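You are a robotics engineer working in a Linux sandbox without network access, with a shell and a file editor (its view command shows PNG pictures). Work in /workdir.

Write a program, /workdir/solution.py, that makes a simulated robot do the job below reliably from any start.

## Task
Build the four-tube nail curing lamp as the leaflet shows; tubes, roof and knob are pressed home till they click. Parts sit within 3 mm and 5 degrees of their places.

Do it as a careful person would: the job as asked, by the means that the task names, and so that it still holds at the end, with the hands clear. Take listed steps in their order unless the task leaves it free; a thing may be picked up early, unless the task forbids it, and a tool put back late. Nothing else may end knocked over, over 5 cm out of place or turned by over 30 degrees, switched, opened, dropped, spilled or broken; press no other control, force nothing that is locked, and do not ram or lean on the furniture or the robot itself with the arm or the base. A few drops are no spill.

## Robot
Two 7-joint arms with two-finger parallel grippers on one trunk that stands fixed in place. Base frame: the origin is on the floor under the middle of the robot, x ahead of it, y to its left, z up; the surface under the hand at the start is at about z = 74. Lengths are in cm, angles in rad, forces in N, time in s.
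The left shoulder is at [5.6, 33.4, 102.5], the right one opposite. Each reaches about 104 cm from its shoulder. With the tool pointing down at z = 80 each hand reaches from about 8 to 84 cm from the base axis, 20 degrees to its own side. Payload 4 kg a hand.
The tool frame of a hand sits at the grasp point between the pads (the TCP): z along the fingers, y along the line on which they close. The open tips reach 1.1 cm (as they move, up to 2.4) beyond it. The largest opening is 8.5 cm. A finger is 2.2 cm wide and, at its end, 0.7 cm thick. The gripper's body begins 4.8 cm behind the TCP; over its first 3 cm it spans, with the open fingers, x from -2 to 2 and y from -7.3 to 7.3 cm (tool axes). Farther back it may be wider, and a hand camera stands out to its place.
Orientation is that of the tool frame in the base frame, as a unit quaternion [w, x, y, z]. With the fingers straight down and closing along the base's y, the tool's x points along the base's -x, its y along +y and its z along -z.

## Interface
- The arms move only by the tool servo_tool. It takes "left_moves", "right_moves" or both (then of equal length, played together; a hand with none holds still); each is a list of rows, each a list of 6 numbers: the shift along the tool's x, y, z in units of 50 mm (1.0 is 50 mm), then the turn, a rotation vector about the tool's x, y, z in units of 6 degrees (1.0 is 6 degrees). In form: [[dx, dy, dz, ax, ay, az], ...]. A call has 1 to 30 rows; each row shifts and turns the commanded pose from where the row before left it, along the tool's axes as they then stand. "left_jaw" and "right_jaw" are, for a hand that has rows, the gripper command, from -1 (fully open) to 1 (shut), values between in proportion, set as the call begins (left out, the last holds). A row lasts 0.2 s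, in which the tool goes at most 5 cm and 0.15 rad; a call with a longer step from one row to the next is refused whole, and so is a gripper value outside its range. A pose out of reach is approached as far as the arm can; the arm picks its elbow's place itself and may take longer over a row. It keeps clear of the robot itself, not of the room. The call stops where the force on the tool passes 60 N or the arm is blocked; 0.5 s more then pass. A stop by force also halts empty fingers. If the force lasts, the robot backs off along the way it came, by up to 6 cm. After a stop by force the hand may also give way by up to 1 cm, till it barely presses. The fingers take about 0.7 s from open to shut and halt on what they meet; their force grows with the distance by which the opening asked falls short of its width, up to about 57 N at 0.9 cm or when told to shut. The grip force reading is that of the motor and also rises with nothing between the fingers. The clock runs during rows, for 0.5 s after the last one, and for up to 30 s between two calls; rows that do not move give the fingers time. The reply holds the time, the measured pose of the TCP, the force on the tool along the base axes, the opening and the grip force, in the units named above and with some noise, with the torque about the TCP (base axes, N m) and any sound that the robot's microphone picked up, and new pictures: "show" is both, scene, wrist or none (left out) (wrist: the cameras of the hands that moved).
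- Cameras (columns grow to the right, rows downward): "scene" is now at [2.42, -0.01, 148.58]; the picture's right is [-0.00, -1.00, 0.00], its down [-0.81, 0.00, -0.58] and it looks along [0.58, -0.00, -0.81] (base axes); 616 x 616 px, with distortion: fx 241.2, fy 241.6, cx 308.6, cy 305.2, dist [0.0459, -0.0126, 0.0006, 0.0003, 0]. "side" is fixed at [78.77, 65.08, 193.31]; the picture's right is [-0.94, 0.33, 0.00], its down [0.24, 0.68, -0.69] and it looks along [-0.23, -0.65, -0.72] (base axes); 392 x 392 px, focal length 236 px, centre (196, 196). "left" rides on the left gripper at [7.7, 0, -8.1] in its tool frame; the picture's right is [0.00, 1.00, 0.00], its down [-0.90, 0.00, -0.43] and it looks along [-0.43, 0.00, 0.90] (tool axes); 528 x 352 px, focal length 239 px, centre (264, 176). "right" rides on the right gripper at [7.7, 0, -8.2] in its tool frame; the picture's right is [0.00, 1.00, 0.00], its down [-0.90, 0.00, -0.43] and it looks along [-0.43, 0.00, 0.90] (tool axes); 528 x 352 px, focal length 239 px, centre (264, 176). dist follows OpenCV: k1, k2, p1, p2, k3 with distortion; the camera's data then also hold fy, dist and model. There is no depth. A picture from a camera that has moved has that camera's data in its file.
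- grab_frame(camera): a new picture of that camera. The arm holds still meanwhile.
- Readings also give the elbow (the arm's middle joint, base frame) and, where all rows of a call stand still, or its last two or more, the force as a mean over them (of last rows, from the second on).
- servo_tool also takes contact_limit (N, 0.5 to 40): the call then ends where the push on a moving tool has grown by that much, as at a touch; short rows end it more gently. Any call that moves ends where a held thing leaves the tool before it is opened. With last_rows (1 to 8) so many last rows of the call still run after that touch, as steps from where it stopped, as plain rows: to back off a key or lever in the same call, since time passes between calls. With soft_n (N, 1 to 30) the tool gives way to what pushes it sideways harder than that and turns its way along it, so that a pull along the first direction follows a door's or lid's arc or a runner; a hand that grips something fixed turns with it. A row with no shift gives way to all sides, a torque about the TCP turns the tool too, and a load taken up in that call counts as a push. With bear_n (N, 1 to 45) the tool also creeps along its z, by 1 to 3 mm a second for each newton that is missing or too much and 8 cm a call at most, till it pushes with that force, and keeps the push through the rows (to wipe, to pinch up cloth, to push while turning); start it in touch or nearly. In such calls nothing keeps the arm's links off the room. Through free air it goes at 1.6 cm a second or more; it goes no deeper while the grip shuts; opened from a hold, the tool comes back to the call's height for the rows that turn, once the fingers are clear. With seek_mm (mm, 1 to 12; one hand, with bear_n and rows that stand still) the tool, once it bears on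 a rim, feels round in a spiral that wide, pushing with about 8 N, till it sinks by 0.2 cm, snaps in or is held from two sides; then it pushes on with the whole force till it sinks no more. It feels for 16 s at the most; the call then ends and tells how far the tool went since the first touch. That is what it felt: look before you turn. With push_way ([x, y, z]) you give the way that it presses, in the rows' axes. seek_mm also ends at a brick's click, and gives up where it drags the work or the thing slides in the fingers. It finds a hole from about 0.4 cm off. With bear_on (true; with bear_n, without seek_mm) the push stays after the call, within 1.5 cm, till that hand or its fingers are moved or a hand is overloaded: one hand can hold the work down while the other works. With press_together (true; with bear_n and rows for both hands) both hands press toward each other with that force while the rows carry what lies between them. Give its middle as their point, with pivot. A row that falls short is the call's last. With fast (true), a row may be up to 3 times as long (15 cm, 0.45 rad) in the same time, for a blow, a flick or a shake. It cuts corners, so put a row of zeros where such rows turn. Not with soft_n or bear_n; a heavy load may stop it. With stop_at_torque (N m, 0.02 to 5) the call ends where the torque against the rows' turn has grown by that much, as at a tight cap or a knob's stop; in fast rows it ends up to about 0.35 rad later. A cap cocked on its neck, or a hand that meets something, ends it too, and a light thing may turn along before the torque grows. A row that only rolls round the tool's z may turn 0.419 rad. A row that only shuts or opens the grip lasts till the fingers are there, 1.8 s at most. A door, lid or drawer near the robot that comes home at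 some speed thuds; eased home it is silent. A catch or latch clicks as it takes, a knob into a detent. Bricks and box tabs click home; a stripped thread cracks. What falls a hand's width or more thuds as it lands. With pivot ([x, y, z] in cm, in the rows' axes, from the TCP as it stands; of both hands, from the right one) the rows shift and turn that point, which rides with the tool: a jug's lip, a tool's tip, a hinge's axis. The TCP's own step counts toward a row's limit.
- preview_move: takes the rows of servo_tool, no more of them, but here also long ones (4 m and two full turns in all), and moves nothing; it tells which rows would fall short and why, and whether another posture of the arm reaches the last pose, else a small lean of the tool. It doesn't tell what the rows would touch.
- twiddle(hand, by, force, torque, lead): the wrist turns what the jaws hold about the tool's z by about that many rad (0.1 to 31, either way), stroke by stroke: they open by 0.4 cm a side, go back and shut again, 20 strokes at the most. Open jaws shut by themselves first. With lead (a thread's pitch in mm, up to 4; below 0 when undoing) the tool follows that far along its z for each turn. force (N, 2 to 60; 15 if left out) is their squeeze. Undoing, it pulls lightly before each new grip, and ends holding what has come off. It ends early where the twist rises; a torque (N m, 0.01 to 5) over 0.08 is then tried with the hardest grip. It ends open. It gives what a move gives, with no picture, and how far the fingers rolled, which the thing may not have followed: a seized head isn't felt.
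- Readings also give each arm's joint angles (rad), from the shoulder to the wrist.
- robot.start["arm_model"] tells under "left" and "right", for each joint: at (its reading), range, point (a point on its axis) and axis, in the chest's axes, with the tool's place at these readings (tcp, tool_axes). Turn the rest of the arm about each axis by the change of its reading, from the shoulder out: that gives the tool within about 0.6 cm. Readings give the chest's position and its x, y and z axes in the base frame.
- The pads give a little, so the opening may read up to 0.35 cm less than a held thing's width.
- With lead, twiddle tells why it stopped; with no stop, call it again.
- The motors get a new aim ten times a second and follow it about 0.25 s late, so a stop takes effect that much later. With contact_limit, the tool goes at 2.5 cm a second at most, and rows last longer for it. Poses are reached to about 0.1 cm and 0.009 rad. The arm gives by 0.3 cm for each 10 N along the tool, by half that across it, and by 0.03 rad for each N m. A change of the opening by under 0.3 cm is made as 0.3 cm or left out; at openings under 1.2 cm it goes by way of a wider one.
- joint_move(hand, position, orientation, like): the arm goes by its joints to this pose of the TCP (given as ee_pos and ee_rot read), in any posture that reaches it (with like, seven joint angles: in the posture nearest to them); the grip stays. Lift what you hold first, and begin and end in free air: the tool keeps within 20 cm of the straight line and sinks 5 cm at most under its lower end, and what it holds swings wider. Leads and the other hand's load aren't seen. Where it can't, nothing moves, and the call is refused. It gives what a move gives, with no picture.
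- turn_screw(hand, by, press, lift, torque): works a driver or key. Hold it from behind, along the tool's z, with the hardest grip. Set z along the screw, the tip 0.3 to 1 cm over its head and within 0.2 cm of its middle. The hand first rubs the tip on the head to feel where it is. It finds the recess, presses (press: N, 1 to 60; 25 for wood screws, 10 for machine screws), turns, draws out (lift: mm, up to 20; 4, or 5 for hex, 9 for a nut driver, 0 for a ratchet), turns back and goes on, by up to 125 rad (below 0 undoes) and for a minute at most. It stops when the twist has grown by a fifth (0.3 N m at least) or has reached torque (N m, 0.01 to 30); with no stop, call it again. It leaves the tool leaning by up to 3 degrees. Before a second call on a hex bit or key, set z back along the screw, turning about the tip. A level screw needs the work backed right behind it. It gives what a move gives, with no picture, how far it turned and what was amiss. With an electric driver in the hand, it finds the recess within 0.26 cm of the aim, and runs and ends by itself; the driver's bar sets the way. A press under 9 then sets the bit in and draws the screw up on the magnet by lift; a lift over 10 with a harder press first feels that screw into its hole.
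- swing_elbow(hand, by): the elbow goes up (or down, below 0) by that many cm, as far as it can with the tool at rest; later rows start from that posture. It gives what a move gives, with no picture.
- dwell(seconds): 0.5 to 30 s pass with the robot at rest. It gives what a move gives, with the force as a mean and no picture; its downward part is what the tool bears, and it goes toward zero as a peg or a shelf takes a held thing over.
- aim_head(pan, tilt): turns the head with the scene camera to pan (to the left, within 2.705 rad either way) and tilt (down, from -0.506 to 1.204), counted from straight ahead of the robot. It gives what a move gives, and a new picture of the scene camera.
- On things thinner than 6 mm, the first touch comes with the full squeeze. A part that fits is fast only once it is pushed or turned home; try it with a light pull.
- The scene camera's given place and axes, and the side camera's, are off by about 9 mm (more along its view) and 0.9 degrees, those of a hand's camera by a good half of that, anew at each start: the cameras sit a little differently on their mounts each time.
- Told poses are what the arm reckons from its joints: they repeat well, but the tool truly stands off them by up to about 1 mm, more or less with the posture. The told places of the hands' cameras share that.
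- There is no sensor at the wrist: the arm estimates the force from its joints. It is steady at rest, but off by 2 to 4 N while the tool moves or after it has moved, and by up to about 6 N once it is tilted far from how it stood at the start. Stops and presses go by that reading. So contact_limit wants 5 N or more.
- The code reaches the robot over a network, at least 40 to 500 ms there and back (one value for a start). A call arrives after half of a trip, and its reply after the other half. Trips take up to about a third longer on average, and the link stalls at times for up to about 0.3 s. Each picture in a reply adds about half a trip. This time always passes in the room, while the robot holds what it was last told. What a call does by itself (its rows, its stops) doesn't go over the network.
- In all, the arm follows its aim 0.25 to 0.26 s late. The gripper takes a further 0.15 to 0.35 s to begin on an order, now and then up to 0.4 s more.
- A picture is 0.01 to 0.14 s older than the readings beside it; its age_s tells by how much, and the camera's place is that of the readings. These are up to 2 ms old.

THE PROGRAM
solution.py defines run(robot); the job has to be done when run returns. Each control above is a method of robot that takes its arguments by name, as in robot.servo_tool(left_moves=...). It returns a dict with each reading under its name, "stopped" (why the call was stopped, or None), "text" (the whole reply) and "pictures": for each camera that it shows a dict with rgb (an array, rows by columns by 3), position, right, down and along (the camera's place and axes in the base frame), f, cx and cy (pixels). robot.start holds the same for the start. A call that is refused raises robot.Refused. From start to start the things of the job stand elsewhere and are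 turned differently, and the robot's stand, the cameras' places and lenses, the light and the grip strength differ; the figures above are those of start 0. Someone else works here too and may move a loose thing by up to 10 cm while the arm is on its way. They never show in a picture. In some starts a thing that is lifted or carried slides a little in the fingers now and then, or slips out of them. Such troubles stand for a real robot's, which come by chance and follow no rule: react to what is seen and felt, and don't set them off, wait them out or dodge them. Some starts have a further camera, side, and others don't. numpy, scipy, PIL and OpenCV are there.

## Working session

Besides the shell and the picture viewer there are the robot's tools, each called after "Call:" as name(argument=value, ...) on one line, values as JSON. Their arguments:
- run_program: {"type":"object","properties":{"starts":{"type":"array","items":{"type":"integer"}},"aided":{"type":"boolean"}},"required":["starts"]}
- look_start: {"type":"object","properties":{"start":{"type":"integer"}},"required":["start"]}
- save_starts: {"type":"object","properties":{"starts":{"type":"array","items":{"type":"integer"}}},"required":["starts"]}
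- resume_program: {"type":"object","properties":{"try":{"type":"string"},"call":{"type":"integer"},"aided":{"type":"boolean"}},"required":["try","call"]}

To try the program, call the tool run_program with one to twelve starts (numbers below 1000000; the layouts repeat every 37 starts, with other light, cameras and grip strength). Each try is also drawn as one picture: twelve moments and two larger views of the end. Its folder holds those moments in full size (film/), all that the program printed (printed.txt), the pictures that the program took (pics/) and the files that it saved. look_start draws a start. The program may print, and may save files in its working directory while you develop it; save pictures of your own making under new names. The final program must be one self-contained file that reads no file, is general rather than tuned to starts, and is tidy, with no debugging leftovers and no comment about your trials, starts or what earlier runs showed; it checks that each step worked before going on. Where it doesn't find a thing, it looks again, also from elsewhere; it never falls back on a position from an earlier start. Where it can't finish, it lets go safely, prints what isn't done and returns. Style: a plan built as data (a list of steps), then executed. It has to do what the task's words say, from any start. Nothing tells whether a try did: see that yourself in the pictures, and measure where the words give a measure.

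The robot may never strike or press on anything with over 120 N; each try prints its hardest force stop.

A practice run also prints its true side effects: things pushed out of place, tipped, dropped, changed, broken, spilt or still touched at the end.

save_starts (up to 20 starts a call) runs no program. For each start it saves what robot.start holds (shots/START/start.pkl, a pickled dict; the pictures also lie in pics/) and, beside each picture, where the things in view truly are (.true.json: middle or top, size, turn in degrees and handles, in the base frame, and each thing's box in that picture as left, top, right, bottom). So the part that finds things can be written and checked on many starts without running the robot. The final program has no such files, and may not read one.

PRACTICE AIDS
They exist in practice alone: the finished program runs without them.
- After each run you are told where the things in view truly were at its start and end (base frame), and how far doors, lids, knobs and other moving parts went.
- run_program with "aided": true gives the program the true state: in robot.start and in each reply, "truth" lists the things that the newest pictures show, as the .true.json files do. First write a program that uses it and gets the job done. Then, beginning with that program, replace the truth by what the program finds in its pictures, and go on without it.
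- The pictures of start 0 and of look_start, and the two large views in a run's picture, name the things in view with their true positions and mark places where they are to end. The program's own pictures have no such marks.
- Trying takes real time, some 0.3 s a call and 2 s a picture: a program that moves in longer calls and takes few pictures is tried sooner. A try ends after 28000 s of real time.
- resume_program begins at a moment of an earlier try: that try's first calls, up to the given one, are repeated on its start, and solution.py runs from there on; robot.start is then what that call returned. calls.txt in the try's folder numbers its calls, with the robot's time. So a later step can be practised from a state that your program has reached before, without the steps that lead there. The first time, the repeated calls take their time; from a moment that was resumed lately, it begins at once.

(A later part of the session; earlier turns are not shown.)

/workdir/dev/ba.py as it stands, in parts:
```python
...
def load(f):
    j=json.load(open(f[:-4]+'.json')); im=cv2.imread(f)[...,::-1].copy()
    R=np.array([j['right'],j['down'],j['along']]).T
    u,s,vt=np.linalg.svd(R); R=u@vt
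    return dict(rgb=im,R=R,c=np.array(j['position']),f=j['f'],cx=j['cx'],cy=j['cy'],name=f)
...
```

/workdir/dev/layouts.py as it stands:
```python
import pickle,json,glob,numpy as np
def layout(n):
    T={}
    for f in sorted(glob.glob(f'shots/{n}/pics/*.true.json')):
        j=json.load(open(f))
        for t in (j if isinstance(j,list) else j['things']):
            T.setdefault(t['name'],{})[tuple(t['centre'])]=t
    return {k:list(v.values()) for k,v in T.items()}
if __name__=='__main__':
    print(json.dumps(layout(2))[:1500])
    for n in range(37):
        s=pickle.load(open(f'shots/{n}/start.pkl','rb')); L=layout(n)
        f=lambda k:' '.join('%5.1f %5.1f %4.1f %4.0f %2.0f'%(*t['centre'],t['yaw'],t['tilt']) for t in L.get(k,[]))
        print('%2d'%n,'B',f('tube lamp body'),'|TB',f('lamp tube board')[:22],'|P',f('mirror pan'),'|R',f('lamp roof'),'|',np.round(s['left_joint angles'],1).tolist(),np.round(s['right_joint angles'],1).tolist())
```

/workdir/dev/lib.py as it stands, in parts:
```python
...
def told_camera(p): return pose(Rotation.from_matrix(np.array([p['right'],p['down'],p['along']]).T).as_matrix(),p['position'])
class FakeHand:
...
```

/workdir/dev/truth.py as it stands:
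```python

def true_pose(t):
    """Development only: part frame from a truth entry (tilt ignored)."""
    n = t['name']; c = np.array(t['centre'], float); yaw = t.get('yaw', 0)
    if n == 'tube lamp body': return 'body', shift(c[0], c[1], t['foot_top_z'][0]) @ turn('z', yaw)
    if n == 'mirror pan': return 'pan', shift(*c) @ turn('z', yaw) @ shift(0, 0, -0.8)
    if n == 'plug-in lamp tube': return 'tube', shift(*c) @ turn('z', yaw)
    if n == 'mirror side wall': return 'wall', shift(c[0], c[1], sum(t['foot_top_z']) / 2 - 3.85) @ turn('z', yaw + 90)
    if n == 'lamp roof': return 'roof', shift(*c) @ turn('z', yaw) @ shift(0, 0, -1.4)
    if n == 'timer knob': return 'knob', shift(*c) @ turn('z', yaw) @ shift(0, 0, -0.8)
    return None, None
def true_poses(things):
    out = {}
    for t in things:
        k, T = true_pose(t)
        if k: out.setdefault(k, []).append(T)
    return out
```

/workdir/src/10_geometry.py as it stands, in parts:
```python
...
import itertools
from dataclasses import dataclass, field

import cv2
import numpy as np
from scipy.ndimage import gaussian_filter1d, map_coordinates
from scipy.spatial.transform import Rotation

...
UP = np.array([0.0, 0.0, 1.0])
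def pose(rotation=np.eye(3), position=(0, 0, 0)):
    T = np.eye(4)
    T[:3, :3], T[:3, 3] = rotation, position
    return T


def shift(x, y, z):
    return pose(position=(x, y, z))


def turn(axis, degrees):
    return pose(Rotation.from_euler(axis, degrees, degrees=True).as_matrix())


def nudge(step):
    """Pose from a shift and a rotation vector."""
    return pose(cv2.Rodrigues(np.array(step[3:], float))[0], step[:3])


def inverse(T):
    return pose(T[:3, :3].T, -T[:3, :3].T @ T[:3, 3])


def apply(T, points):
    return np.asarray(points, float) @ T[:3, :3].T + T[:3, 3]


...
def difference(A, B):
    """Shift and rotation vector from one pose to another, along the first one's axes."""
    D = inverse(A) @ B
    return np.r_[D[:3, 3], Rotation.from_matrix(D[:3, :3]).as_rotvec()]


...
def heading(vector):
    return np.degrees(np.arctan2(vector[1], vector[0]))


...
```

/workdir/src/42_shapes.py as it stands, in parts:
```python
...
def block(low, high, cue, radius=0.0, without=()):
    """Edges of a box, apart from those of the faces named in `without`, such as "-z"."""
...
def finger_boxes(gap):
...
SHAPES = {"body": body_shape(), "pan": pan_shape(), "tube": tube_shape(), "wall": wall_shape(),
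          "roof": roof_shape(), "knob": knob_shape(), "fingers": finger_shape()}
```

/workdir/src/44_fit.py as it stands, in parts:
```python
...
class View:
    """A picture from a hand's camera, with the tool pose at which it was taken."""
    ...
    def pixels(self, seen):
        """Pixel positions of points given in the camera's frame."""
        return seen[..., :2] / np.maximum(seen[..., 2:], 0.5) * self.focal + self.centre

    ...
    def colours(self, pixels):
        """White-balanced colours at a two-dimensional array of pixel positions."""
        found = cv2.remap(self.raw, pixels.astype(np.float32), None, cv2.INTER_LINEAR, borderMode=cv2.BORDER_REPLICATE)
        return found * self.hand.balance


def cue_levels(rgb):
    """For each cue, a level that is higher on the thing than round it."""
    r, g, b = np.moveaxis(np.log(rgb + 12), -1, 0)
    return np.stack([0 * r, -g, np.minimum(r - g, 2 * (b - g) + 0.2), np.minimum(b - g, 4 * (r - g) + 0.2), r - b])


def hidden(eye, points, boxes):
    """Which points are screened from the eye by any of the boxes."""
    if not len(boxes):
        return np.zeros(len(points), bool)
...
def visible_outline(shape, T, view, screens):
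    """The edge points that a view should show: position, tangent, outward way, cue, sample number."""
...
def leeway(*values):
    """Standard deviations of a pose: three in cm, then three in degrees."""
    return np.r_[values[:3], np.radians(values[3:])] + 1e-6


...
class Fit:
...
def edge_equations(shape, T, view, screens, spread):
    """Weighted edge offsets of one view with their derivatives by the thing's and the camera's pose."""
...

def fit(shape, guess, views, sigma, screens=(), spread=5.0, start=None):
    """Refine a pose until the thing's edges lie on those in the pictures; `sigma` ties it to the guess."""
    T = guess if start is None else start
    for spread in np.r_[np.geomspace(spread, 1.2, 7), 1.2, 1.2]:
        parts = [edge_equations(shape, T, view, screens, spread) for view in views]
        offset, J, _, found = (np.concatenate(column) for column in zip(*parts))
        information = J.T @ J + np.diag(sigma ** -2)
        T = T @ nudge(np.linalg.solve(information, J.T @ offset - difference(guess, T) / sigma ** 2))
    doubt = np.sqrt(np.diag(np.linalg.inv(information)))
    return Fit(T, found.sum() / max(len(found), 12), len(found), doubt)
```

Call:
run_program(starts=[118,9,125,21,133,134,141,31,145,147], aided=true)

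```text
start 118: the program ran to its end; ended at 59 s after 28 calls; force stops 0; side effects: none; picture: runs/017_start118/film.png
truly, at the start (base frame, cm): tube lamp body middle [50.8, -12.1, 79.1], turned 89.0 degrees; mirror pan middle [39.5, -44.5, 76.2], turned -98.0 degrees; mirror side wall middle [61.0, 21.0, 78.6], turned -90.0 degrees; mirror side wall middle [66.0, 21.0, 78.6], turned -90.0 degrees; plug-in lamp tube middle [48.7, 27.0, 75.8], turned -90.0 degrees; plug-in lamp tube middle [48.7, 21.5, 75.8], turned -90.0 degrees; plug-in lamp tube middle [48.7, 16.0, 75.8], turned -90.0 degrees; plug-in lamp tube middle [48.7, 10.5, 75.8], turned -90.0 degrees; lamp roof middle [60.1, -42.6, 76.2], turned -92.0 degrees; timer knob middle [63.5, 7.5, 75.6], turned -90.0 degrees; lamp tube board middle [53.5, 16.5, 75.2], turned -90.0 degrees; tube lamp leaflet middle [80.7, -16.3, 87.3], turned -87.0 degrees; lamp cover board middle [52.9, -42.3, 74.7], turned -92.0 degrees
truly, at the end (base frame, cm): tube lamp body middle [50.8, -12.1, 79.1], turned 89.0 degrees; mirror pan middle [39.5, -44.5, 76.2], turned -98.0 degrees; mirror side wall middle [61.0, 21.0, 78.6], turned -90.0 degrees; mirror side wall middle [66.0, 21.0, 78.6], turned -90.0 degrees; plug-in lamp tube middle [48.7, 27.0, 75.8], turned -90.0 degrees; plug-in lamp tube middle [48.7, 21.5, 75.8], turned -90.0 degrees; plug-in lamp tube middle [48.7, 16.0, 75.8], turned -90.0 degrees; plug-in lamp tube middle [48.7, 10.5, 75.8], turned -90.0 degrees; lamp roof middle [60.1, -42.6, 76.2], turned -92.0 degrees; timer knob middle [63.5, 7.5, 75.6], turned -90.0 degrees; tube lamp leaflet middle [80.7, -16.3, 87.3], turned -87.0 degrees; lamp tube board middle [53.5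, 16.5, 75.2], turned -90.0 degrees; lamp cover board middle [52.9, -42.3, 74.7], turned -92.0 degrees

start 9: the program ran to its end; ended at 57 s after 28 calls; force stops 0; side effects: none; picture: runs/017_start9/film.png
truly, at the start (base frame, cm): tube lamp body middle [50.0, -3.0, 79.1], turned -90.0 degrees; mirror pan middle [37.9, -38.4, 76.0], turned 89.0 degrees; mirror side wall middle [61.0, 31.0, 78.6], turned -90.0 degrees; mirror side wall middle [66.0, 31.0, 78.6], turned -90.0 degrees; plug-in lamp tube middle [48.7, 37.0, 75.8], turned -90.0 degrees; plug-in lamp tube middle [48.7, 31.5, 75.8], turned -90.0 degrees; plug-in lamp tube middle [48.7, 26.0, 75.8], turned -90.0 degrees; plug-in lamp tube middle [48.7, 20.5, 75.8], turned -90.0 degrees; lamp roof middle [68.9, -35.9, 75.8], turned -5.0 degrees; timer knob middle [63.5, 17.5, 75.6], turned -90.0 degrees; lamp tube board middle [53.5, 26.5, 75.2], turned -90.0 degrees; tube lamp leaflet middle [83.8, -2.8, 87.3], turned -99.0 degrees; lamp cover board middle [52.6, -34.1, 74.7], turned -93.0 degrees
truly, at the end (base frame, cm): tube lamp body middle [50.0, -3.0, 79.1], turned -90.0 degrees; mirror pan middle [37.9, -38.4, 76.0], turned 89.0 degrees; mirror side wall middle [61.0, 31.0, 78.6], turned -90.0 degrees; mirror side wall middle [66.0, 31.0, 78.6], turned -90.0 degrees; plug-in lamp tube middle [48.7, 37.0, 75.8], turned -90.0 degrees; plug-in lamp tube middle [48.7, 31.5, 75.8], turned -90.0 degrees; plug-in lamp tube middle [48.7, 26.0, 75.8], turned -90.0 degrees; plug-in lamp tube middle [48.7, 20.5, 75.8], turned -90.0 degrees; lamp roof middle [68.9, -35.9, 75.8], turned -5.0 degrees; timer knob middle [63.5, 17.5, 75.6], turned -90.0 degrees; tube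 lamp leaflet middle [83.8, -2.8, 87.3], turned -99.0 degrees; lamp tube board middle [53.5, 26.5, 75.2], turned -90.0 degrees; lamp cover board middle [52.6, -34.1, 74.7], turned -93.0 degrees

start 125: the program ran to its end; ended at 60 s after 28 calls; force stops 0; side effects: none; picture: runs/017_start125/film.png
truly, at the start (base frame, cm): tube lamp body middle [49.4, -7.6, 79.1], turned -174.0 degrees; mirror pan middle [47.3, -36.5, 76.3], turned 76.0 degrees; mirror side wall middle [65.6, 26.0, 78.6], turned -88.0 degrees; mirror side wall middle [70.6, 26.2, 78.6], turned -88.0 degrees; plug-in lamp tube middle [53.1, 31.5, 75.8], turned -88.0 degrees; plug-in lamp tube middle [53.3, 26.0, 75.8], turned -88.0 degrees; plug-in lamp tube middle [53.5, 20.5, 75.8], turned -88.0 degrees; plug-in lamp tube middle [53.8, 15.1, 75.8], turned -88.0 degrees; lamp roof middle [66.1, -34.9, 76.2], turned -89.0 degrees; timer knob middle [68.6, 12.6, 75.6], turned -88.0 degrees; lamp tube board middle [58.3, 21.2, 75.2], turned -88.0 degrees; lamp cover board middle [58.9, -35.0, 74.7], turned -89.0 degrees
truly, at the end (base frame, cm): tube lamp body middle [49.4, -7.6, 79.1], turned -174.0 degrees; mirror pan middle [47.3, -36.5, 76.3], turned 76.0 degrees; mirror side wall middle [65.6, 26.0, 78.6], turned -88.0 degrees; mirror side wall middle [70.6, 26.2, 78.6], turned -88.0 degrees; plug-in lamp tube middle [53.1, 31.5, 75.8], turned -88.0 degrees; plug-in lamp tube middle [53.3, 26.0, 75.8], turned -88.0 degrees; plug-in lamp tube middle [53.5, 20.5, 75.8], turned -88.0 degrees; plug-in lamp tube middle [53.8, 15.1, 75.8], turned -88.0 degrees; lamp roof middle [66.1, -34.9, 76.2], turned -89.0 degrees; timer knob middle [68.6, 12.6,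 75.6], turned -88.0 degrees; lamp cover board middle [58.9, -35.0, 74.7], turned -89.0 degrees; lamp tube board middle [58.3, 21.2, 75.2], turned -88.0 degrees; tube lamp leaflet middle [89.3, -4.3, 87.3], turned -103.0 degrees

start 21: the program ran to its end; ended at 64 s after 28 calls; force stops 0; side effects: none; picture: runs/017_start21/film.png
truly, at the start (base frame, cm): tube lamp body middle [55.0, 2.0, 79.1], turned -90.0 degrees; mirror pan middle [50.2, -27.9, 76.3], turned -84.0 degrees; mirror side wall middle [66.0, 36.0, 78.6], turned -90.0 degrees; mirror side wall middle [71.0, 36.0, 78.6], turned -90.0 degrees; plug-in lamp tube middle [53.7, 42.0, 75.8], turned -90.0 degrees; plug-in lamp tube middle [53.7, 36.5, 75.8], turned -90.0 degrees; plug-in lamp tube middle [53.7, 31.0, 75.8], turned -90.0 degrees; plug-in lamp tube middle [53.7, 25.5, 75.8], turned -90.0 degrees; lamp roof middle [64.7, -26.4, 76.2], turned -84.0 degrees; timer knob middle [68.5, 22.5, 75.6], turned -90.0 degrees; lamp tube board middle [58.5, 31.5, 75.2], turned -90.0 degrees; lamp cover board middle [57.6, -27.1, 74.7], turned -84.0 degrees
truly, at the end (base frame, cm): tube lamp body middle [55.0, 2.0, 79.1], turned -90.0 degrees; mirror pan middle [50.2, -27.9, 76.3], turned -84.0 degrees; mirror side wall middle [66.0, 36.0, 78.6], turned -90.0 degrees; mirror side wall middle [71.0, 36.0, 78.6], turned -90.0 degrees; plug-in lamp tube middle [53.7, 42.0, 75.8], turned -90.0 degrees; plug-in lamp tube middle [53.7, 36.5, 75.8], turned -90.0 degrees; plug-in lamp tube middle [53.7, 31.0, 75.8], turned -90.0 degrees; plug-in lamp tube middle [53.7, 25.5, 75.8], turned -90.0 degrees; lamp roof middle [64.7, -26.4, 76.2], turned -84.0 degrees;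 timer knob middle [68.5, 22.5, 75.6], turned -90.0 degrees; tube lamp leaflet middle [87.4, -1.9, 87.3], turned -91.0 degrees; lamp cover board middle [57.6, -27.1, 74.7], turned -84.0 degrees; lamp tube board middle [58.5, 31.5, 75.2], turned -90.0 degrees

start 133: the program ran to its end; ended at 54 s after 28 calls; force stops 0; side effects: none; picture: runs/017_start133/film.png
truly, at the start (base frame, cm): tube lamp body middle [50.0, -8.0, 79.1], turned -90.0 degrees; mirror pan middle [39.3, -40.5, 76.3], turned -124.0 degrees; mirror side wall middle [61.0, 26.0, 78.6], turned -90.0 degrees; mirror side wall middle [66.0, 26.0, 78.6], turned -90.0 degrees; plug-in lamp tube middle [48.7, 32.0, 75.8], turned -90.0 degrees; plug-in lamp tube middle [48.7, 26.5, 75.8], turned -90.0 degrees; plug-in lamp tube middle [48.7, 21.0, 75.8], turned -90.0 degrees; plug-in lamp tube middle [48.7, 15.5, 75.8], turned -90.0 degrees; lamp roof middle [58.5, -36.6, 76.2], turned -87.0 degrees; timer knob middle [63.5, 12.5, 75.6], turned -90.0 degrees; lamp tube board middle [53.5, 21.5, 75.2], turned -90.0 degrees; lamp cover board middle [51.3, -36.9, 74.7], turned -87.0 degrees; tube lamp leaflet middle [84.7, -9.7, 87.3], turned -87.0 degrees
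truly, at the end (base frame, cm): tube lamp body middle [50.0, -8.0, 79.1], turned -90.0 degrees; mirror pan middle [39.3, -40.5, 76.3], turned -124.0 degrees; mirror side wall middle [61.0, 26.0, 78.6], turned -90.0 degrees; mirror side wall middle [66.0, 26.0, 78.6], turned -90.0 degrees; plug-in lamp tube middle [48.7, 32.0, 75.8], turned -90.0 degrees; plug-in lamp tube middle [48.7, 26.5, 75.8], turned -90.0 degrees; plug-in lamp tube middle [48.7, 21.0, 75.8], turned -90.0 degrees; plug-in lamp tube middle [48.7, 15.5, 75.8], turned -90.0 degrees; lamp roof middle [58.5, -36.6, 76.2], turned -87.0 degrees; timer knob middle [63.5, 12.5, 75.6], turned -90.0 degrees; lamp cover board middle [51.3, -36.9, 74.7], turned -87.0 degrees; tube lamp leaflet middle [84.7, -9.7, 87.3], turned -87.0 degrees; lamp tube board middle [53.5, 21.5, 75.2], turned -90.0 degrees

start 134: the program ran to its end; ended at 70 s after 28 calls; force stops 0; side effects: none; picture: runs/017_start134/film.png
truly, at the start (base frame, cm): tube lamp body middle [65.0, -8.0, 79.1], turned -90.0 degrees; mirror pan middle [55.9, -36.5, 76.3], turned -163.0 degrees; mirror side wall middle [76.0, 26.0, 78.6], turned -90.0 degrees; mirror side wall middle [81.0, 26.0, 78.6], turned -90.0 degrees; plug-in lamp tube middle [63.7, 32.0, 75.8], turned -90.0 degrees; plug-in lamp tube middle [63.7, 26.5, 75.8], turned -90.0 degrees; plug-in lamp tube middle [63.7, 21.0, 75.8], turned -90.0 degrees; plug-in lamp tube middle [63.7, 15.5, 75.8], turned -90.0 degrees; lamp roof middle [75.1, -36.3, 76.2], turned -87.0 degrees; timer knob middle [78.5, 12.5, 75.6], turned -90.0 degrees; lamp tube board middle [68.5, 21.5, 75.2], turned -90.0 degrees
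truly, at the end (base frame, cm): tube lamp body middle [65.0, -8.0, 79.1], turned -90.0 degrees; mirror pan middle [55.9, -36.5, 76.3], turned -163.0 degrees; mirror side wall middle [76.0, 26.0, 78.6], turned -90.0 degrees; mirror side wall middle [81.0, 26.0, 78.6], turned -90.0 degrees; plug-in lamp tube middle [63.7, 32.0, 75.8], turned -90.0 degrees; plug-in lamp tube middle [63.7, 26.5, 75.8], turned -90.0 degrees; plug-in lamp tube middle [63.7, 21.0, 75.8], turned -90.0 degrees; plug-in lamp tube middle [63.7, 15.5, 75.8], turned -90.0 degrees; lamp roof middle [75.1, -36.3, 76.2], turned -87.0 degrees; timer knob middle [78.5, 12.5, 75.6], turned -90.0 degrees; tube lamp leaflet middle [98.3, -8.7, 87.3], turned -84.0 degrees; lamp cover board middle [67.9, -36.7, 74.7], turned -87.0 degrees; lamp tube board middle [68.5, 21.5, 75.2], turned -90.0 degrees

start 141: the program ran to its end; ended at 69 s after 28 calls; force stops 0; side effects: none; picture: runs/017_start141/film.png
truly, at the start (base frame, cm): tube lamp body middle [50.0, -13.0, 79.1], turned -90.0 degrees; mirror pan middle [36.5, -49.9, 76.0], turned 85.0 degrees; mirror side wall middle [60.9, 20.4, 78.6], turned -90.0 degrees; mirror side wall middle [65.9, 20.4, 78.6], turned -90.0 degrees; plug-in lamp tube middle [48.6, 26.5, 75.8], turned -90.0 degrees; plug-in lamp tube middle [48.6, 21.0, 75.8], turned -90.0 degrees; plug-in lamp tube middle [48.6, 15.5, 75.8], turned -90.0 degrees; plug-in lamp tube middle [48.6, 10.0, 75.8], turned -90.0 degrees; lamp roof middle [57.9, -43.1, 76.2], turned -86.0 degrees; timer knob middle [63.3, 6.9, 75.6], turned -90.0 degrees; lamp tube board middle [53.3, 16.0, 75.2], turned -90.0 degrees; lamp cover board middle [50.7, -43.6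, 74.7], turned -86.0 degrees; tube lamp leaflet middle [84.3, -11.0, 87.3], turned -90.0 degrees
truly, at the end (base frame, cm): tube lamp body middle [50.0, -13.0, 79.1], turned -90.0 degrees; mirror pan middle [36.5, -49.9, 76.0], turned 85.0 degrees; mirror side wall middle [60.9, 20.4, 78.6], turned -90.0 degrees; mirror side wall middle [65.9, 20.4, 78.6], turned -90.0 degrees; plug-in lamp tube middle [48.6, 26.5, 75.8], turned -90.0 degrees; plug-in lamp tube middle [48.6, 21.0, 75.8], turned -90.0 degrees; plug-in lamp tube middle [48.6, 15.5, 75.8], turned -90.0 degrees; plug-in lamp tube middle [48.6, 10.0, 75.8], turned -90.0 degrees; lamp roof middle [57.9, -43.1, 76.2], turned -86.0 degrees; timer knob middle [63.3, 6.9, 75.6], turned -90.0 degrees; tube lamp leaflet middle [84.3, -11.0, 87.3], turned -90.0 degrees; lamp cover board middle [50.7, -43.6, 74.7], turned -86.0 degrees; lamp tube board middle [53.3, 16.0, 75.2], turned -90.0 degrees

start 31: the program ran to its end; ended at 58 s after 28 calls; force stops 0; side effects: none; picture: runs/017_start31/film.png
truly, at the start (base frame, cm): tube lamp body middle [49.1, -9.6, 79.1], turned 86.0 degrees; mirror pan middle [48.0, -35.4, 76.3], turned 87.0 degrees; mirror side wall middle [66.0, 26.0, 78.6], turned -90.0 degrees; mirror side wall middle [71.0, 26.0, 78.6], turned -90.0 degrees; plug-in lamp tube middle [53.7, 32.0, 75.8], turned -90.0 degrees; plug-in lamp tube middle [53.7, 26.5, 75.8], turned -90.0 degrees; plug-in lamp tube middle [53.7, 21.0, 75.8], turned -90.0 degrees; plug-in lamp tube middle [53.7, 15.5, 75.8], turned -90.0 degrees; lamp roof middle [65.7, -37.5, 76.2], turned -90.0 degrees; timer knob middle [68.5, 12.5, 75.6], turned -90.0 degrees; lamp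 tube board middle [58.5, 21.5, 75.2], turned -90.0 degrees; lamp cover board middle [58.5, -37.5, 74.7], turned -90.0 degrees
truly, at the end (base frame, cm): tube lamp body middle [49.1, -9.6, 79.1], turned 86.0 degrees; mirror pan middle [48.0, -35.4, 76.3], turned 87.0 degrees; mirror side wall middle [66.0, 26.0, 78.6], turned -90.0 degrees; mirror side wall middle [71.0, 26.0, 78.6], turned -90.0 degrees; plug-in lamp tube middle [53.7, 32.0, 75.8], turned -90.0 degrees; plug-in lamp tube middle [53.7, 26.5, 75.8], turned -90.0 degrees; plug-in lamp tube middle [53.7, 21.0, 75.8], turned -90.0 degrees; plug-in lamp tube middle [53.7, 15.5, 75.8], turned -90.0 degrees; lamp roof middle [65.7, -37.5, 76.2], turned -90.0 degrees; timer knob middle [68.5, 12.5, 75.6], turned -90.0 degrees; lamp cover board middle [58.5, -37.5, 74.7], turned -90.0 degrees; lamp tube board middle [58.5, 21.5, 75.2], turned -90.0 degrees; tube lamp leaflet middle [89.6, -11.6, 87.3], turned -84.0 degrees

start 145: the program ran to its end; ended at 71 s after 28 calls; force stops 0; side effects: none; picture: runs/017_start145/film.png
truly, at the start (base frame, cm): tube lamp body middle [55.0, 2.0, 79.1], turned -90.0 degrees; mirror pan middle [42.8, -28.5, 76.3], turned -119.0 degrees; mirror side wall middle [66.4, 35.4, 78.6], turned -90.0 degrees; mirror side wall middle [71.4, 35.4, 78.6], turned -90.0 degrees; plug-in lamp tube middle [54.2, 41.5, 75.8], turned -90.0 degrees; plug-in lamp tube middle [54.1, 36.0, 75.8], turned -90.0 degrees; plug-in lamp tube middle [54.1, 30.5, 75.8], turned -90.0 degrees; plug-in lamp tube middle [54.0, 25.0, 75.8], turned -90.0 degrees; lamp roof middle [63.1, -28.9, 76.2], turned -98.0 degrees; timer knob middle [68.8, 21.9, 75.6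], turned -90.0 degrees; lamp tube board middle [58.8, 30.9, 75.2], turned -90.0 degrees; lamp cover board middle [56.0, -27.9, 74.7], turned -98.0 degrees
truly, at the end (base frame, cm): tube lamp body middle [55.0, 2.0, 79.1], turned -90.0 degrees; mirror pan middle [42.8, -28.5, 76.3], turned -119.0 degrees; mirror side wall middle [66.4, 35.4, 78.6], turned -90.0 degrees; mirror side wall middle [71.4, 35.4, 78.6], turned -90.0 degrees; plug-in lamp tube middle [54.2, 41.5, 75.8], turned -90.0 degrees; plug-in lamp tube middle [54.1, 36.0, 75.8], turned -90.0 degrees; plug-in lamp tube middle [54.1, 30.5, 75.8], turned -90.0 degrees; plug-in lamp tube middle [54.0, 25.0, 75.8], turned -90.0 degrees; lamp roof middle [63.1, -28.9, 76.2], turned -98.0 degrees; timer knob middle [68.8, 21.9, 75.6], turned -90.0 degrees; lamp cover board middle [56.0, -27.9, 74.7], turned -98.0 degrees; tube lamp leaflet middle [89.6, -1.5, 87.3], turned -86.0 degrees; lamp tube board middle [58.8, 30.9, 75.2], turned -90.0 degrees

start 147: the program ran to its end; ended at 67 s after 27 calls; force stops 0; side effects: none; picture: runs/017_start147/film.png
truly, at the start (base frame, cm): tube lamp body middle [56.3, -4.0, 79.1], turned 177.0 degrees; mirror pan middle [42.5, -29.8, 76.3], turned 92.0 degrees; mirror side wall middle [60.3, 30.1, 78.6], turned -85.0 degrees; mirror side wall middle [65.3, 30.5, 78.6], turned -85.0 degrees; plug-in lamp tube middle [47.6, 35.1, 75.8], turned -85.0 degrees; plug-in lamp tube middle [48.1, 29.7, 75.8], turned -85.0 degrees; plug-in lamp tube middle [48.5, 24.2, 75.8], turned -85.0 degrees; plug-in lamp tube middle [48.9, 18.7, 75.8], turned -85.0 degrees; lamp roof middle [66.8, -35.6, 75.8], turned -171.0 degrees; timer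 knob middle [63.9, 16.9, 75.6], turned -85.0 degrees; lamp tube board middle [53.2, 25.1, 75.2], turned -85.0 degrees; lamp cover board middle [52.8, -31.2, 74.7], turned -92.0 degrees
truly, at the end (base frame, cm): tube lamp body middle [56.3, -4.0, 79.1], turned 177.0 degrees; mirror pan middle [42.5, -29.8, 76.3], turned 92.0 degrees; mirror side wall middle [60.3, 30.1, 78.6], turned -85.0 degrees; mirror side wall middle [65.3, 30.5, 78.6], turned -85.0 degrees; plug-in lamp tube middle [47.6, 35.1, 75.8], turned -85.0 degrees; plug-in lamp tube middle [48.1, 29.7, 75.8], turned -85.0 degrees; plug-in lamp tube middle [48.5, 24.2, 75.8], turned -85.0 degrees; plug-in lamp tube middle [48.9, 18.7, 75.8], turned -85.0 degrees; lamp roof middle [66.8, -35.6, 75.8], turned -171.0 degrees; timer knob middle [63.9, 16.9, 75.6], turned -85.0 degrees; tube lamp leaflet middle [81.5, -1.8, 87.3], turned -87.0 degrees; lamp cover board middle [52.8, -31.2, 74.7], turned -92.0 degrees; lamp tube board middle [53.2, 25.1, 75.2], turned -85.0 degrees
```

```bash
cd /workdir && python3 - <<'EOF'
s=open('src/44_fit.py').read()
a=s.index('def fit(shape')
s=s[:a]+'''def narrowing(spread):
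    return np.r_[np.geomspace(spread, 1.2, 7), 1.2, 1.2]


def fit(shape, guess, views, sigma, screens=(), spread=5.0, pivot=np.eye(4)):
    """Refine a pose until the thing's edges lie on those in the pictures.

    `sigma` ties it to the guess, along the axes of `pivot` (a frame that rides on the thing)."""
    R, t = pivot[:3, :3], pivot[:3, 3]
    to_pivot = np.block([[R, np.cross(t, R.T).T], [np.zeros((3, 3)), R]])
    T = guess
    for spread in narrowing(spread):
        parts = [edge_equations(shape, T, view, screens, spread) for view in views]
        offset, J, _, found = (np.concatenate(column) for column in zip(*parts))
        J = J @ to_pivot
        information = J.T @ J + np.diag(sigma ** -2)
        step = np.linalg.solve(information, J.T @ offset - difference(guess @ pivot, T @ pivot) / sigma ** 2)
        T = T @ pivot @ nudge(step) @ inverse(pivot)
    return Fit(T, found.sum() / max(len(found), 12), len(found), np.sqrt(np.diag(np.linalg.inv(information))))
'''
open('src/44_fit.py','w').write(s)
EOF
cat > src/46_find.py <<'EOF'


# ---------------------------------------------------------------- finding things by their colours

CELL = 0.25
WHITE, PLAIN, ROSE, VIOLET, BRASS = range(5)


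def ramp(value, low, high):
    return np.clip((value - low) / (high - low), 0, 1)


def colour_classes(view):
    """For each pixel, how well it fits each of the colours; a last channel says that it is not hidden."""
    r, g, b = np.moveaxis(np.log(cv2.GaussianBlur(view.raw, (0, 0), 0.7) * view.hand.balance + 12), -1, 0)
    light = np.minimum(np.minimum(r, g), b)
    plain = ramp(np.hypot(r - g, b - g), 0.13, 0.05)
    classes = np.stack([ramp(light - np.percentile(light, 97), -0.4, -0.1) * (0.5 + 0.5 * plain), plain,
                        ramp(r - g, 0.04, 0.13) * ramp(b - g, -0.13, -0.04) * ramp(r - b, -0.04, 0.03),
                        ramp(b - g, 0.15, 0.3) * ramp(r - g, -0.08, 0.02),
                        ramp(r - b, 0.4, 1.0), np.ones_like(r)], axis=-1)
    free = np.ones(r.shape, np.uint8)
    for box in finger_boxes(view.gap):
        corners = apply(inverse(view.hand.mount), list(itertools.product(*box.T)))
        cv2.fillConvexPoly(free, cv2.convexHull(view.pixels(corners).astype(np.int32)), 0)
    return (classes * free[..., None]).astype(np.float32)


def area(x, y, z, colour, weight):
    """A mark: points spread over a level rectangle, which should (or with a weight below 0 should not) show a colour."""
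    axes = [np.linspace(a, b, 1 + int(np.ceil(np.sqrt(1.5 * (b - a))))) for a, b in (x, y)]
    points = np.array(list(itertools.product(*axes)))
    return [(points, z, colour, weight / len(points))]


def border(x, y, z, colour, weight):
    return [mark for xs, ys in (((x[0], x[0]), y), ((x[1], x[1]), y), (x, (y[0], y[0])), (x, (y[1], y[1])))
            for mark in area(xs, ys, z, colour, weight / 4)]


MARKS = {
    "body": area((-11.6, 11.6), (5.6, 9.9), 9.2, WHITE, 0.6) + area((-9, 9), (-10, -9), 1.1, WHITE, 0.2)
            + area((-9, 9), (-9, -1), 1.1, WHITE, 0.2) + area((-11, 11), (-11.5, -11.5), 1.1, WHITE, -0.3)
            + area((-13.2, -13.2), (-10, 0), 1.1, WHITE, -0.15) + area((13.2, 13.2), (-10, 0), 1.1, WHITE, -0.15)
            + border((-13, 13), (4.2, 11.3), 9.2, WHITE, -0.3),
    "pan": area((-9, 9), (-6.5, -6.5), 1.2, ROSE, 0.6) + area((-8.5, 8.5), (-3, 5.8), 0, PLAIN, 0.4)
           + border((-10.6, 10.6), (-8.3, 7.8), 0, PLAIN, -0.25) + border((-8.5, 8.5), (-9, -3.5), 1.2, ROSE, -0.6),
    "tube": area((-1.1, 1.1), (4.3, 6.1), 1, VIOLET, 0.6) + border((-2.7, 2.7), (2.2, 8.8), 1, VIOLET, -0.6)
            + area((-0.7, -0.7), (-7, 2), 0.6, PLAIN, 0.2) + area((0.7, 0.7), (-7, 2), 0.6, PLAIN, 0.2),
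    "wall": area((0, 0), (-6.8, 6.8), 7.6, ROSE, 0.6) + border((-1.2, 1.2), (-8.2, 8.2), 7.6, ROSE, -0.6)
            + [mark for y in (-6.9, 6.9) for z in (2, 5) for mark in area((0, 0), (y, y), z, ROSE, 0.1)],
    "roof": border((-11.2, 11.2), (-6.2, 6.2), 1.2, ROSE, 0.6) + border((-6, 6), (-3.5, 3.5), 1.2, ROSE, 0.4)
            + border((-12.8, 12.8), (-7.9, 7.9), 1.2, ROSE, -0.6),
    "knob": area((-0.5, 0.5), (-0.5, 0.5), 0.6, BRASS, 1.5) + border((-2, 2), (-2, 2), 0.6, BRASS, -1.5)
            + area((0, 0), (0, 0), 0.6, BRASS, 0.2),
}
HEADINGS = {"body": range(0, 360, 4), "pan": range(0, 360, 3), "tube": range(0, 360, 5),
            "wall": range(0, 180, 3), "roof": range(0, 180, 4), "knob": (0,)}


def candidates(kind, views, level, centre, reach, count):
    """The most promising upright poses within reach of a centre, with their scores."""
    margin = int(18 / CELL)
    xs, ys = (np.arange(c - r - margin * CELL, c + r + margin * CELL, CELL) for c, r in zip(centre, reach))
    ground = np.stack([*np.meshgrid(xs, ys, indexing="ij"), np.full((len(xs), len(ys)), level)], axis=-1)
    maps = {}
    for z in {mark[1] for mark in MARKS[kind]}:
        total = sum(view.from_above(ground + z * UP) for view in views)
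        maps[z] = np.ascontiguousarray(np.moveaxis(total / np.maximum(total[..., -1:], 1), -1, 0))
    size = np.array([len(xs), len(ys)]) - 2 * margin
    best, best_heading = np.full(size, -np.inf, np.float32), np.zeros(size)
    for angle in HEADINGS[kind]:
        score = np.zeros(size, np.float32)
        for points, z, colour, weight in MARKS[kind]:
            for i, j in np.round(points @ turn("z", angle)[:2, :2].T / CELL).astype(int) + margin:
                score += np.float32(weight) * maps[z][colour, i:i + size[0], j:j + size[1]]
        best_heading[score > best] = angle
        best = np.maximum(best, score)
    peaks = np.argwhere((best == cv2.dilate(best, np.ones((9, 9)))) & (best > 0.08))
    peaks = sorted(map(tuple, peaks), key=lambda peak: -best[peak])[:count]
    return [(best[i, j], shift(xs[i + margin], ys[j + margin], level) @ turn("z", best_heading[i, j])) for i, j in peaks]
EOF
python3 - <<'EOF'
s=open('/workdir/src/44_fit.py').read()
s=s.replace('''        return found * self.hand.balance
''','''        return found * self.hand.balance

    @cached_property
    def classes(self):
        return colour_classes(self)

    def from_above(self, points):
        """The colour classes at a grid of points in the room."""
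        seen = apply(inverse(self.camera), points)
        return np.dstack([cv2.remap(self.classes[..., first:first + 3].copy(), self.pixels(seen).astype(np.float32),
                                    None, cv2.INTER_LINEAR) for first in (0, 3)]) * (seen[..., 2:] > 1)
''')
open('/workdir/src/44_fit.py','w').write(s)
s=open('/workdir/src/10_geometry.py').read()
s=s.replace("from dataclasses import dataclass, field\n","from dataclasses import dataclass\nfrom functools import cached_property\n").replace("from scipy.ndimage import gaussian_filter1d, map_coordinates\n","")
open('/workdir/src/10_geometry.py','w').write(s)
EOF
cat > src/48_calibrate.py <<'EOF'


# ---------------------------------------------------------------- calibrating the hands' cameras

def balance_white(hand, views):
    """Take the lightest things in view, such as the lamp's body, to be white."""
    rgb = np.concatenate([view.raw.reshape(-1, 3) for view in views])
    rgb = rgb[rgb.max(axis=1) < 235]
    light = rgb.min(axis=1)
    white = np.median(rgb[light >= np.percentile(light, 97)], axis=0)
    hand.balance = (white.mean() / white).astype(np.float32)


def calibrate_on_fingers(hand, view):
    """Shift the camera on its mount until the open fingers show where they should."""
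    hand.mount = hand.told_mount
    point, _, across, _, _ = visible_outline(SHAPES["fingers"], view.tool, view, ())
    light = np.log(cv2.GaussianBlur(view.raw[..., 1], (0, 0), 1.5) + 12)
    side, along = np.arange(-1.8, 1.81, 0.12), np.arange(-3, 3.01, 0.25)
    shifts = np.stack(np.meshgrid(side, side, along), axis=-1).reshape(-1, 1, 3)
    outer, inner = (cv2.remap(light, view.pixels(apply(inverse(hand.mount), point + by * across) - shifts).astype(np.float32),
                              None, cv2.INTER_LINEAR, borderMode=cv2.BORDER_REPLICATE) for by in (0.13, -0.13))
    hand.mount = hand.mount @ shift(*shifts[np.argmax(np.clip(outer - inner, -0.3, 0.6).mean(axis=1)), 0])
    fingers = fit(SHAPES["fingers"], view.tool, [view], leeway(0.3, 0.3, 0.3, 0.3, 0.3, 0.3), spread=3)
    hand.mount = inverse(fingers.pose) @ view.camera
    return fingers.support


def calibrate_on_body(hand, views, body):
    """Adjust the camera's mount and the body's pose together; returns the pose and the worst view's support."""
    sigma = np.r_[leeway(3, 3, 3, 0.05, 0.05, 10), leeway(1, 1, 1, 0.6, 0.6, 0.6)]
    level = shift(*body[:3, 3]) @ turn("z", heading(body[:, 0]))
    for spread in np.r_[7, 7, narrowing(6)]:
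        parts = [edge_equations(SHAPES["body"], body, view, (), spread) for view in views]
        offsets, rows = [part[0] for part in parts], [np.c_[part[1], part[2]] for part in parts]
        for view in views:
            offset, _, by_camera, _ = edge_equations(SHAPES["fingers"], view.tool, view, (), min(spread, 3))
            offsets.append(offset)
            rows.append(np.c_[0 * by_camera, by_camera])
        J, offset = np.concatenate(rows), np.concatenate(offsets)
        strayed = np.r_[difference(level, body), difference(hand.told_mount, hand.mount)]
        step = np.linalg.solve(J.T @ J + np.diag(sigma ** -2), J.T @ offset - strayed / sigma ** 2)
        body, hand.mount = body @ nudge(step[:6]), hand.mount @ nudge(step[6:])
    return body, min(part[3].mean() if len(part[3]) else 0 for part in parts)
EOF
cat >> dev/lib.py <<'EOF'
def load_run(d):
    """hands, views (in order) and true poses of a recorded run"""
    log=pickle.load(open(d+'/log.pkl','rb')); st=log[0][2]; H={}; V=[]
    tool=lambda r,s:pose(Rotation.from_quat(np.roll(r[s+'_ee_rot'],-1)).as_matrix(),r[s+'_ee_pos'])
    files={s:sorted(glob.glob(f'{d}/pics/*_{s}.png'))[1:] for s in('left','right')}
    for s in files: H[s]=FakeHand(s); H[s].told_mount=H[s].mount=inverse(tool(st,s))@told_camera(st['pictures'][s])
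    for i,(n,kw,r) in enumerate(log[1:],1):
        for s,p in r.get('pictures',{}).items():
            if s not in files: continue
            f=files[s].pop(0); v=View(H[s],dict(p,rgb=cv2.imread(f)[...,::-1].copy()),tool(r,s),r[s+'_finger_gap']); v.name=f; v.call=i; v.truth=true_poses(r.get('truth',[])); V.append(v)
    n=int(d.split('start')[-1].strip('/'))
    return H,V,true_poses([t for v in layout(n%37).values() for t in v])
def err(kind,T,W):
    best=None
    for U in W[kind]:
        for a in ({'wall':(0,180),'roof':(0,180)}.get(kind,(0,))):
            d=difference(U@turn('z',a),T); d[3:]=np.degrees(d[3:])
            if kind=='knob': d[5]=0
            c=np.linalg.norm(d[:2])+abs(d[5])*.1
            if best is None or c<best[0]: best=(c,d)
    return best[1]
EOF
cat > dev/t_cal.py <<'EOF'
exec(open('/workdir/dev/lib.py').read())
for d in sorted(glob.glob('runs/01[67]_*')):
    H,V,W=load_run(d); S=V[:4]; t=time.time()
    for h in H.values():
        own=[v for v in S if v.hand is h]; balance_white(h,own); s=calibrate_on_fingers(h,own[0]); print(d,h.name,h.balance,round(s,2),end=' ')
    C=candidates('body',S,74,(58,0),(26,35),6); print('t %.1f'%(time.time()-t))
    F=[fit(SHAPES['body'],T,S,leeway(1,1,1,.3,.3,4),spread=7) for s,T in C]
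    print('   ',' | '.join('%.2f %.2f %d %s'%(s,f.support,f.count,'*' if np.abs(err('body',f.pose,W)).max()<2 else '') for (s,T),f in zip(C,F)),'t %.1f'%(time.time()-t))
    B=max(F,key=lambda f:f.support).pose; print('    first',err('body',C[0][1],W),err('body',B,W))
    for h in H.values():
        m0=h.mount; T,s=calibrate_on_body(h,[v for v in V[4:] if v.hand is h],B); dm=difference(m0,h.mount)
        print('   ',h.name,err('body',T,W),round(s,2),'mount change',dm[:3],np.degrees(dm[3:]))
    pickle.dump({k:(h.mount,h.balance) for k,h in H.items()},open('dev/cal_'+d.split('/')[-1]+'.pkl','wb'))
EOF
python3 dev/t_cal.py
```

```text
runs/016_start111 left [1.041 0.988 0.974] 0.88 runs/016_start111 right [0.994 1.007 0.999] 0.98 t 2.1
    0.78 0.83 1131 * | 0.68 0.52 1103  | 0.64 0.48 1059  | 0.56 0.28 1044  | 0.48 0.28 722  | 0.47 0.25 991  t 2.8
    first [-0.302 -0.034  0.     0.     0.    -1.   ] [-0.245 -0.03  -0.06  -0.114  0.372 -0.23 ]
    left [-0.004 -0.026 -0.049 -0.01   0.003  0.177] 0.93 mount change [-0.046  0.045 -0.06 ] [0.136 0.294 0.105]
    right [-0.073 -0.044  0.026 -0.023  0.011  0.01 ] 0.91 mount change [-0.077 -0.032  0.024] [-0.151  0.313 -0.112]
runs/016_start114 left [0.991 0.991 1.018] 0.96 runs/016_start114 right [0.969 0.995 1.038] 0.95 t 1.2
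    0.82 0.63 1481 * | 0.51 0.32 797  | 0.47 0.17 1417  | 0.45 0.34 1045  | 0.42 0.21 1155  | 0.42 0.21 1183  t 1.7
    first [-0.25  0.    0.    0.    0.    2.  ] [-0.256  0.188  0.127  0.057  0.599  0.231]
    left [-0.097 -0.089 -0.032 -0.017  0.009 -0.044] 0.82 mount change [ 0.036  0.006 -0.004] [ 0.067 -0.161  0.031]
    right [-0.108  0.007  0.     0.018 -0.008  0.068] 0.88 mount change [ 0.06   0.084 -0.03 ] [ 0.609 -0.251  0.135]
runs/017_start118 left [0.978 1.005 1.018] 0.96 runs/017_start118 right [0.99  1.012 0.999] 0.98 t 1.0
    0.85 0.88 1120 * | 0.70 0.56 1157  | 0.69 0.46 1098 * | 0.51 0.42 623  | 0.47 0.21 1258  | 0.47 0.32 613  t 1.4
    first [ 0.099  0.052  0.     0.     0.    -1.   ] [ 0.042  0.196  0.067 -0.071 -0.154  0.124]
    left [-0.034  0.007 -0.073 -0.008  0.009  0.082] 0.93 mount change [-0.048 -0.006  0.004] [ 0.007  0.145 -0.146]
    right [-0.02  -0.008 -0.049 -0.021  0.008  0.019] 0.92 mount change [ 0.038 -0.02   0.012] [-0.132 -0.186  0.029]
runs/017_start125 left [1.004 1.    0.996] 0.98 runs/017_start125 right [0.994 1.007 0.999] 0.92 t 1.2
    0.72 0.60 1058 * | 0.62 0.43 1026  | 0.56 0.48 1092 * | 0.50 0.32 960  | 0.49 0.32 779  | 0.46 0.18 1083  t 1.8
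    first [0.662 0.081 0.    0.    0.    2.   ] [ 0.526  0.042  0.147 -0.123 -0.152  0.946]
    left [ 0.843 -0.029 -0.094 -0.001  0.004  0.477] 0.6 mount change [-0.022  0.092 -0.038] [ 0.475  0.108 -0.002]
    right [ 0.019 -0.02  -0.095  0.005  0.004  0.483] 0.86 mount change [ 0.127 -0.069  0.082] [-0.122 -0.343  0.504]
runs/017_start133 left [0.963 1.003 1.037] 0.96 runs/017_start133 right [0.954 0.994 1.058] 0.96 t 1.3
    0.85 0.80 1227 * | 0.69 0.43 1258  | 0.49 0.22 1030  | 0.49 0.21 1062  | 0.45 0.31 907  | 0.45 0.22 607  t 1.8
    first [ 0.  0.  0.  0.  0. -2.] [-0.086  0.025  0.167 -0.05   0.    -0.036]
    left [ 0.008  0.001 -0.061 -0.008 -0.011  0.005] 0.94 mount change [-0.095  0.081 -0.039] [ 0.518  0.312 -0.293]
    right [-0.07  -0.016 -0.066 -0.001 -0.002 -0.018] 0.92 mount change [ 0.016  0.061 -0.036] [ 0.352 -0.118 -0.035]
runs/017_start134 left [1. 1. 1.] 0.99 runs/017_start134 right [0.997 0.997 1.006] 0.85 t 1.3
    0.84 0.71 1459 * | 0.45 0.26 1315  | 0.43 0.29 996  | 0.43 0.40 916  | 0.41 0.26 1309  | 0.41 0.17 1214  t 2.0
    first [ 0.   -0.25  0.    0.    0.   -2.  ] [-0.006 -0.198  0.267 -0.164 -0.329  0.051]
    left [-0.021 -0.034 -0.059 -0.01  -0.018 -0.138] 0.81 mount change [-0.041  0.089 -0.038] [ 0.497  0.143 -0.103]
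    right [-0.029 -0.061 -0.104 -0.008 -0.012  0.051] 0.89 mount change [ 0.051 -0.022 -0.017] [-0.12  -0.26   0.013]
runs/017_start141 left [0.995 1.005 1.   ] 0.97 runs/017_start141 right [0.986 0.999 1.016] 0.95 t 1.4
    0.87 0.74 1154 * | 0.50 0.19 1046  | 0.49 0.25 1033  | 0.48 0.24 948  | 0.48 0.28 831  | 0.47 0.23 1220  t 2.0
    first [ 0.    0.25  0.    0.    0.   -2.  ] [ 0.094  0.229  0.04   0.157  0.332 -0.113]
    left [ 0.084 -0.089 -0.005 -0.007 -0.012 -0.102] 0.93 mount change [ 0.009  0.093 -0.052] [0.546 0.005 0.112]
    right [-0.042  0.008 -0.037  0.001 -0.011 -0.084] 0.92 mount change [-0.106  0.039 -0.027] [ 0.237  0.362 -0.307]
runs/017_start145 left [0.971 0.979 1.054] 0.92 runs/017_start145 right [1.026 1.003 0.972] 0.99 t 1.4
    0.79 0.80 1441 * | 0.69 0.47 1515  | 0.55 0.32 1092  | 0.50 0.26 725  | 0.49 0.26 713  | 0.47 0.20 699  t 2.0
    first [0.5 0.  0.  0.  0.  2. ] [ 0.189 -0.078  0.03  -0.094 -0.208 -0.333]
    left [-0.024  0.016 -0.084 -0.002 -0.006  0.021] 0.93 mount change [-0.112  0.013 -0.011] [ 0.097  0.437 -0.202]
    right [ 0.007  0.005 -0.044  0.005 -0.009  0.164] 0.92 mount change [-0.112 -0.03   0.025] [-0.16   0.435 -0.235]
runs/017_start147 left [0.98  1.008 1.013] 0.98 runs/017_start147 right [1.023 0.998 0.98 ] 0.98 t 1.4
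    0.76 0.78 1108 * | 0.65 0.43 1322  | 0.43 0.19 762  | 0.43 0.31 856  | 0.41 0.22 713  | 0.41 0.40 826  t 2.0
    first [ 0.287  0.265  0.     0.     0.    -1.   ] [-0.043  0.186  0.099 -0.028 -0.148  0.468]
    left [0.027 0.098 0.019 0.02  0.003 0.527] 0.89 mount change [-0.037  0.007 -0.01 ] [ 0.062  0.165 -0.02 ]
    right [ 0.098 -0.046  0.002  0.002 -0.001  0.358] 0.91 mount change [-0.083 -0.014 -0.001] [-0.072  0.294 -0.242]
runs/017_start21 left [1.001 1.001 0.997] 0.87 runs/017_start21 right [0.881 1.024 1.125] 0.92 t 1.2
    0.82 0.71 1587 * | 0.69 0.37 1587  | 0.68 0.40 1516 * | 0.46 0.28 733  | 0.45 0.23 1305  | 0.45 0.38 1200  t 1.7
    first [ 0.  0.  0.  0.  0. -2.] [ 0.162 -0.155 -0.085 -0.1   -0.212 -0.185]
    left [-0.022  0.038 -0.054 -0.003 -0.01   0.025] 0.93 mount change [-0.054 -0.061  0.021] [-0.358  0.309  0.029]
    right [ 0.021  0.047 -0.058  0.001 -0.015 -0.007] 0.9 mount change [-0.036  0.056 -0.024] [ 0.339  0.123 -0.071]
runs/017_start31 left [0.997 1.006 0.997] 0.98 runs/017_start31 right [1.089 0.992 0.931] 0.97 t 1.4
    0.84 0.89 1054 * | 0.70 0.51 1047 * | 0.60 0.25 940  | 0.49 0.41 498  | 0.47 0.22 811  | 0.46 0.35 949  t 1.9
    first [0.093 0.107 0.    0.    0.    2.   ] [ 0.026  0.073  0.192 -0.202  0.144  0.277]
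    left [-0.027 -0.013 -0.038 -0.009  0.005  0.084] 0.9 mount change [-0.042  0.007 -0.004] [ 0.052  0.197 -0.046]
    right [-0.027  0.032 -0.021 -0.009  0.009  0.102] 0.87 mount change [ 0.088  0.034 -0.017] [ 0.209 -0.384  0.143]
runs/017_start9 left [1.    0.987 1.014] 0.95 runs/017_start9 right [1.005 1.005 0.991] 0.96 t 1.0
    0.84 0.68 1360 * | 0.72 0.41 1285  | 0.67 0.43 1447  | 0.52 0.20 765  | 0.50 0.22 743  | 0.49 0.40 1317  t 1.4
    first [ 0.    0.25  0.    0.    0.   -2.  ] [-0.057  0.308 -0.23   0.036  0.017 -0.021]
    left [ 0.014  0.014 -0.058 -0.003 -0.016 -0.043] 0.89 mount change [ 0.024  0.051 -0.03 ] [ 0.319 -0.136 -0.042]
    right [-0.04  -0.008  0.004 -0.001 -0.002 -0.244] 0.92 mount change [ 0.012  0.055 -0.017] [ 0.329 -0.058 -0.057]
```

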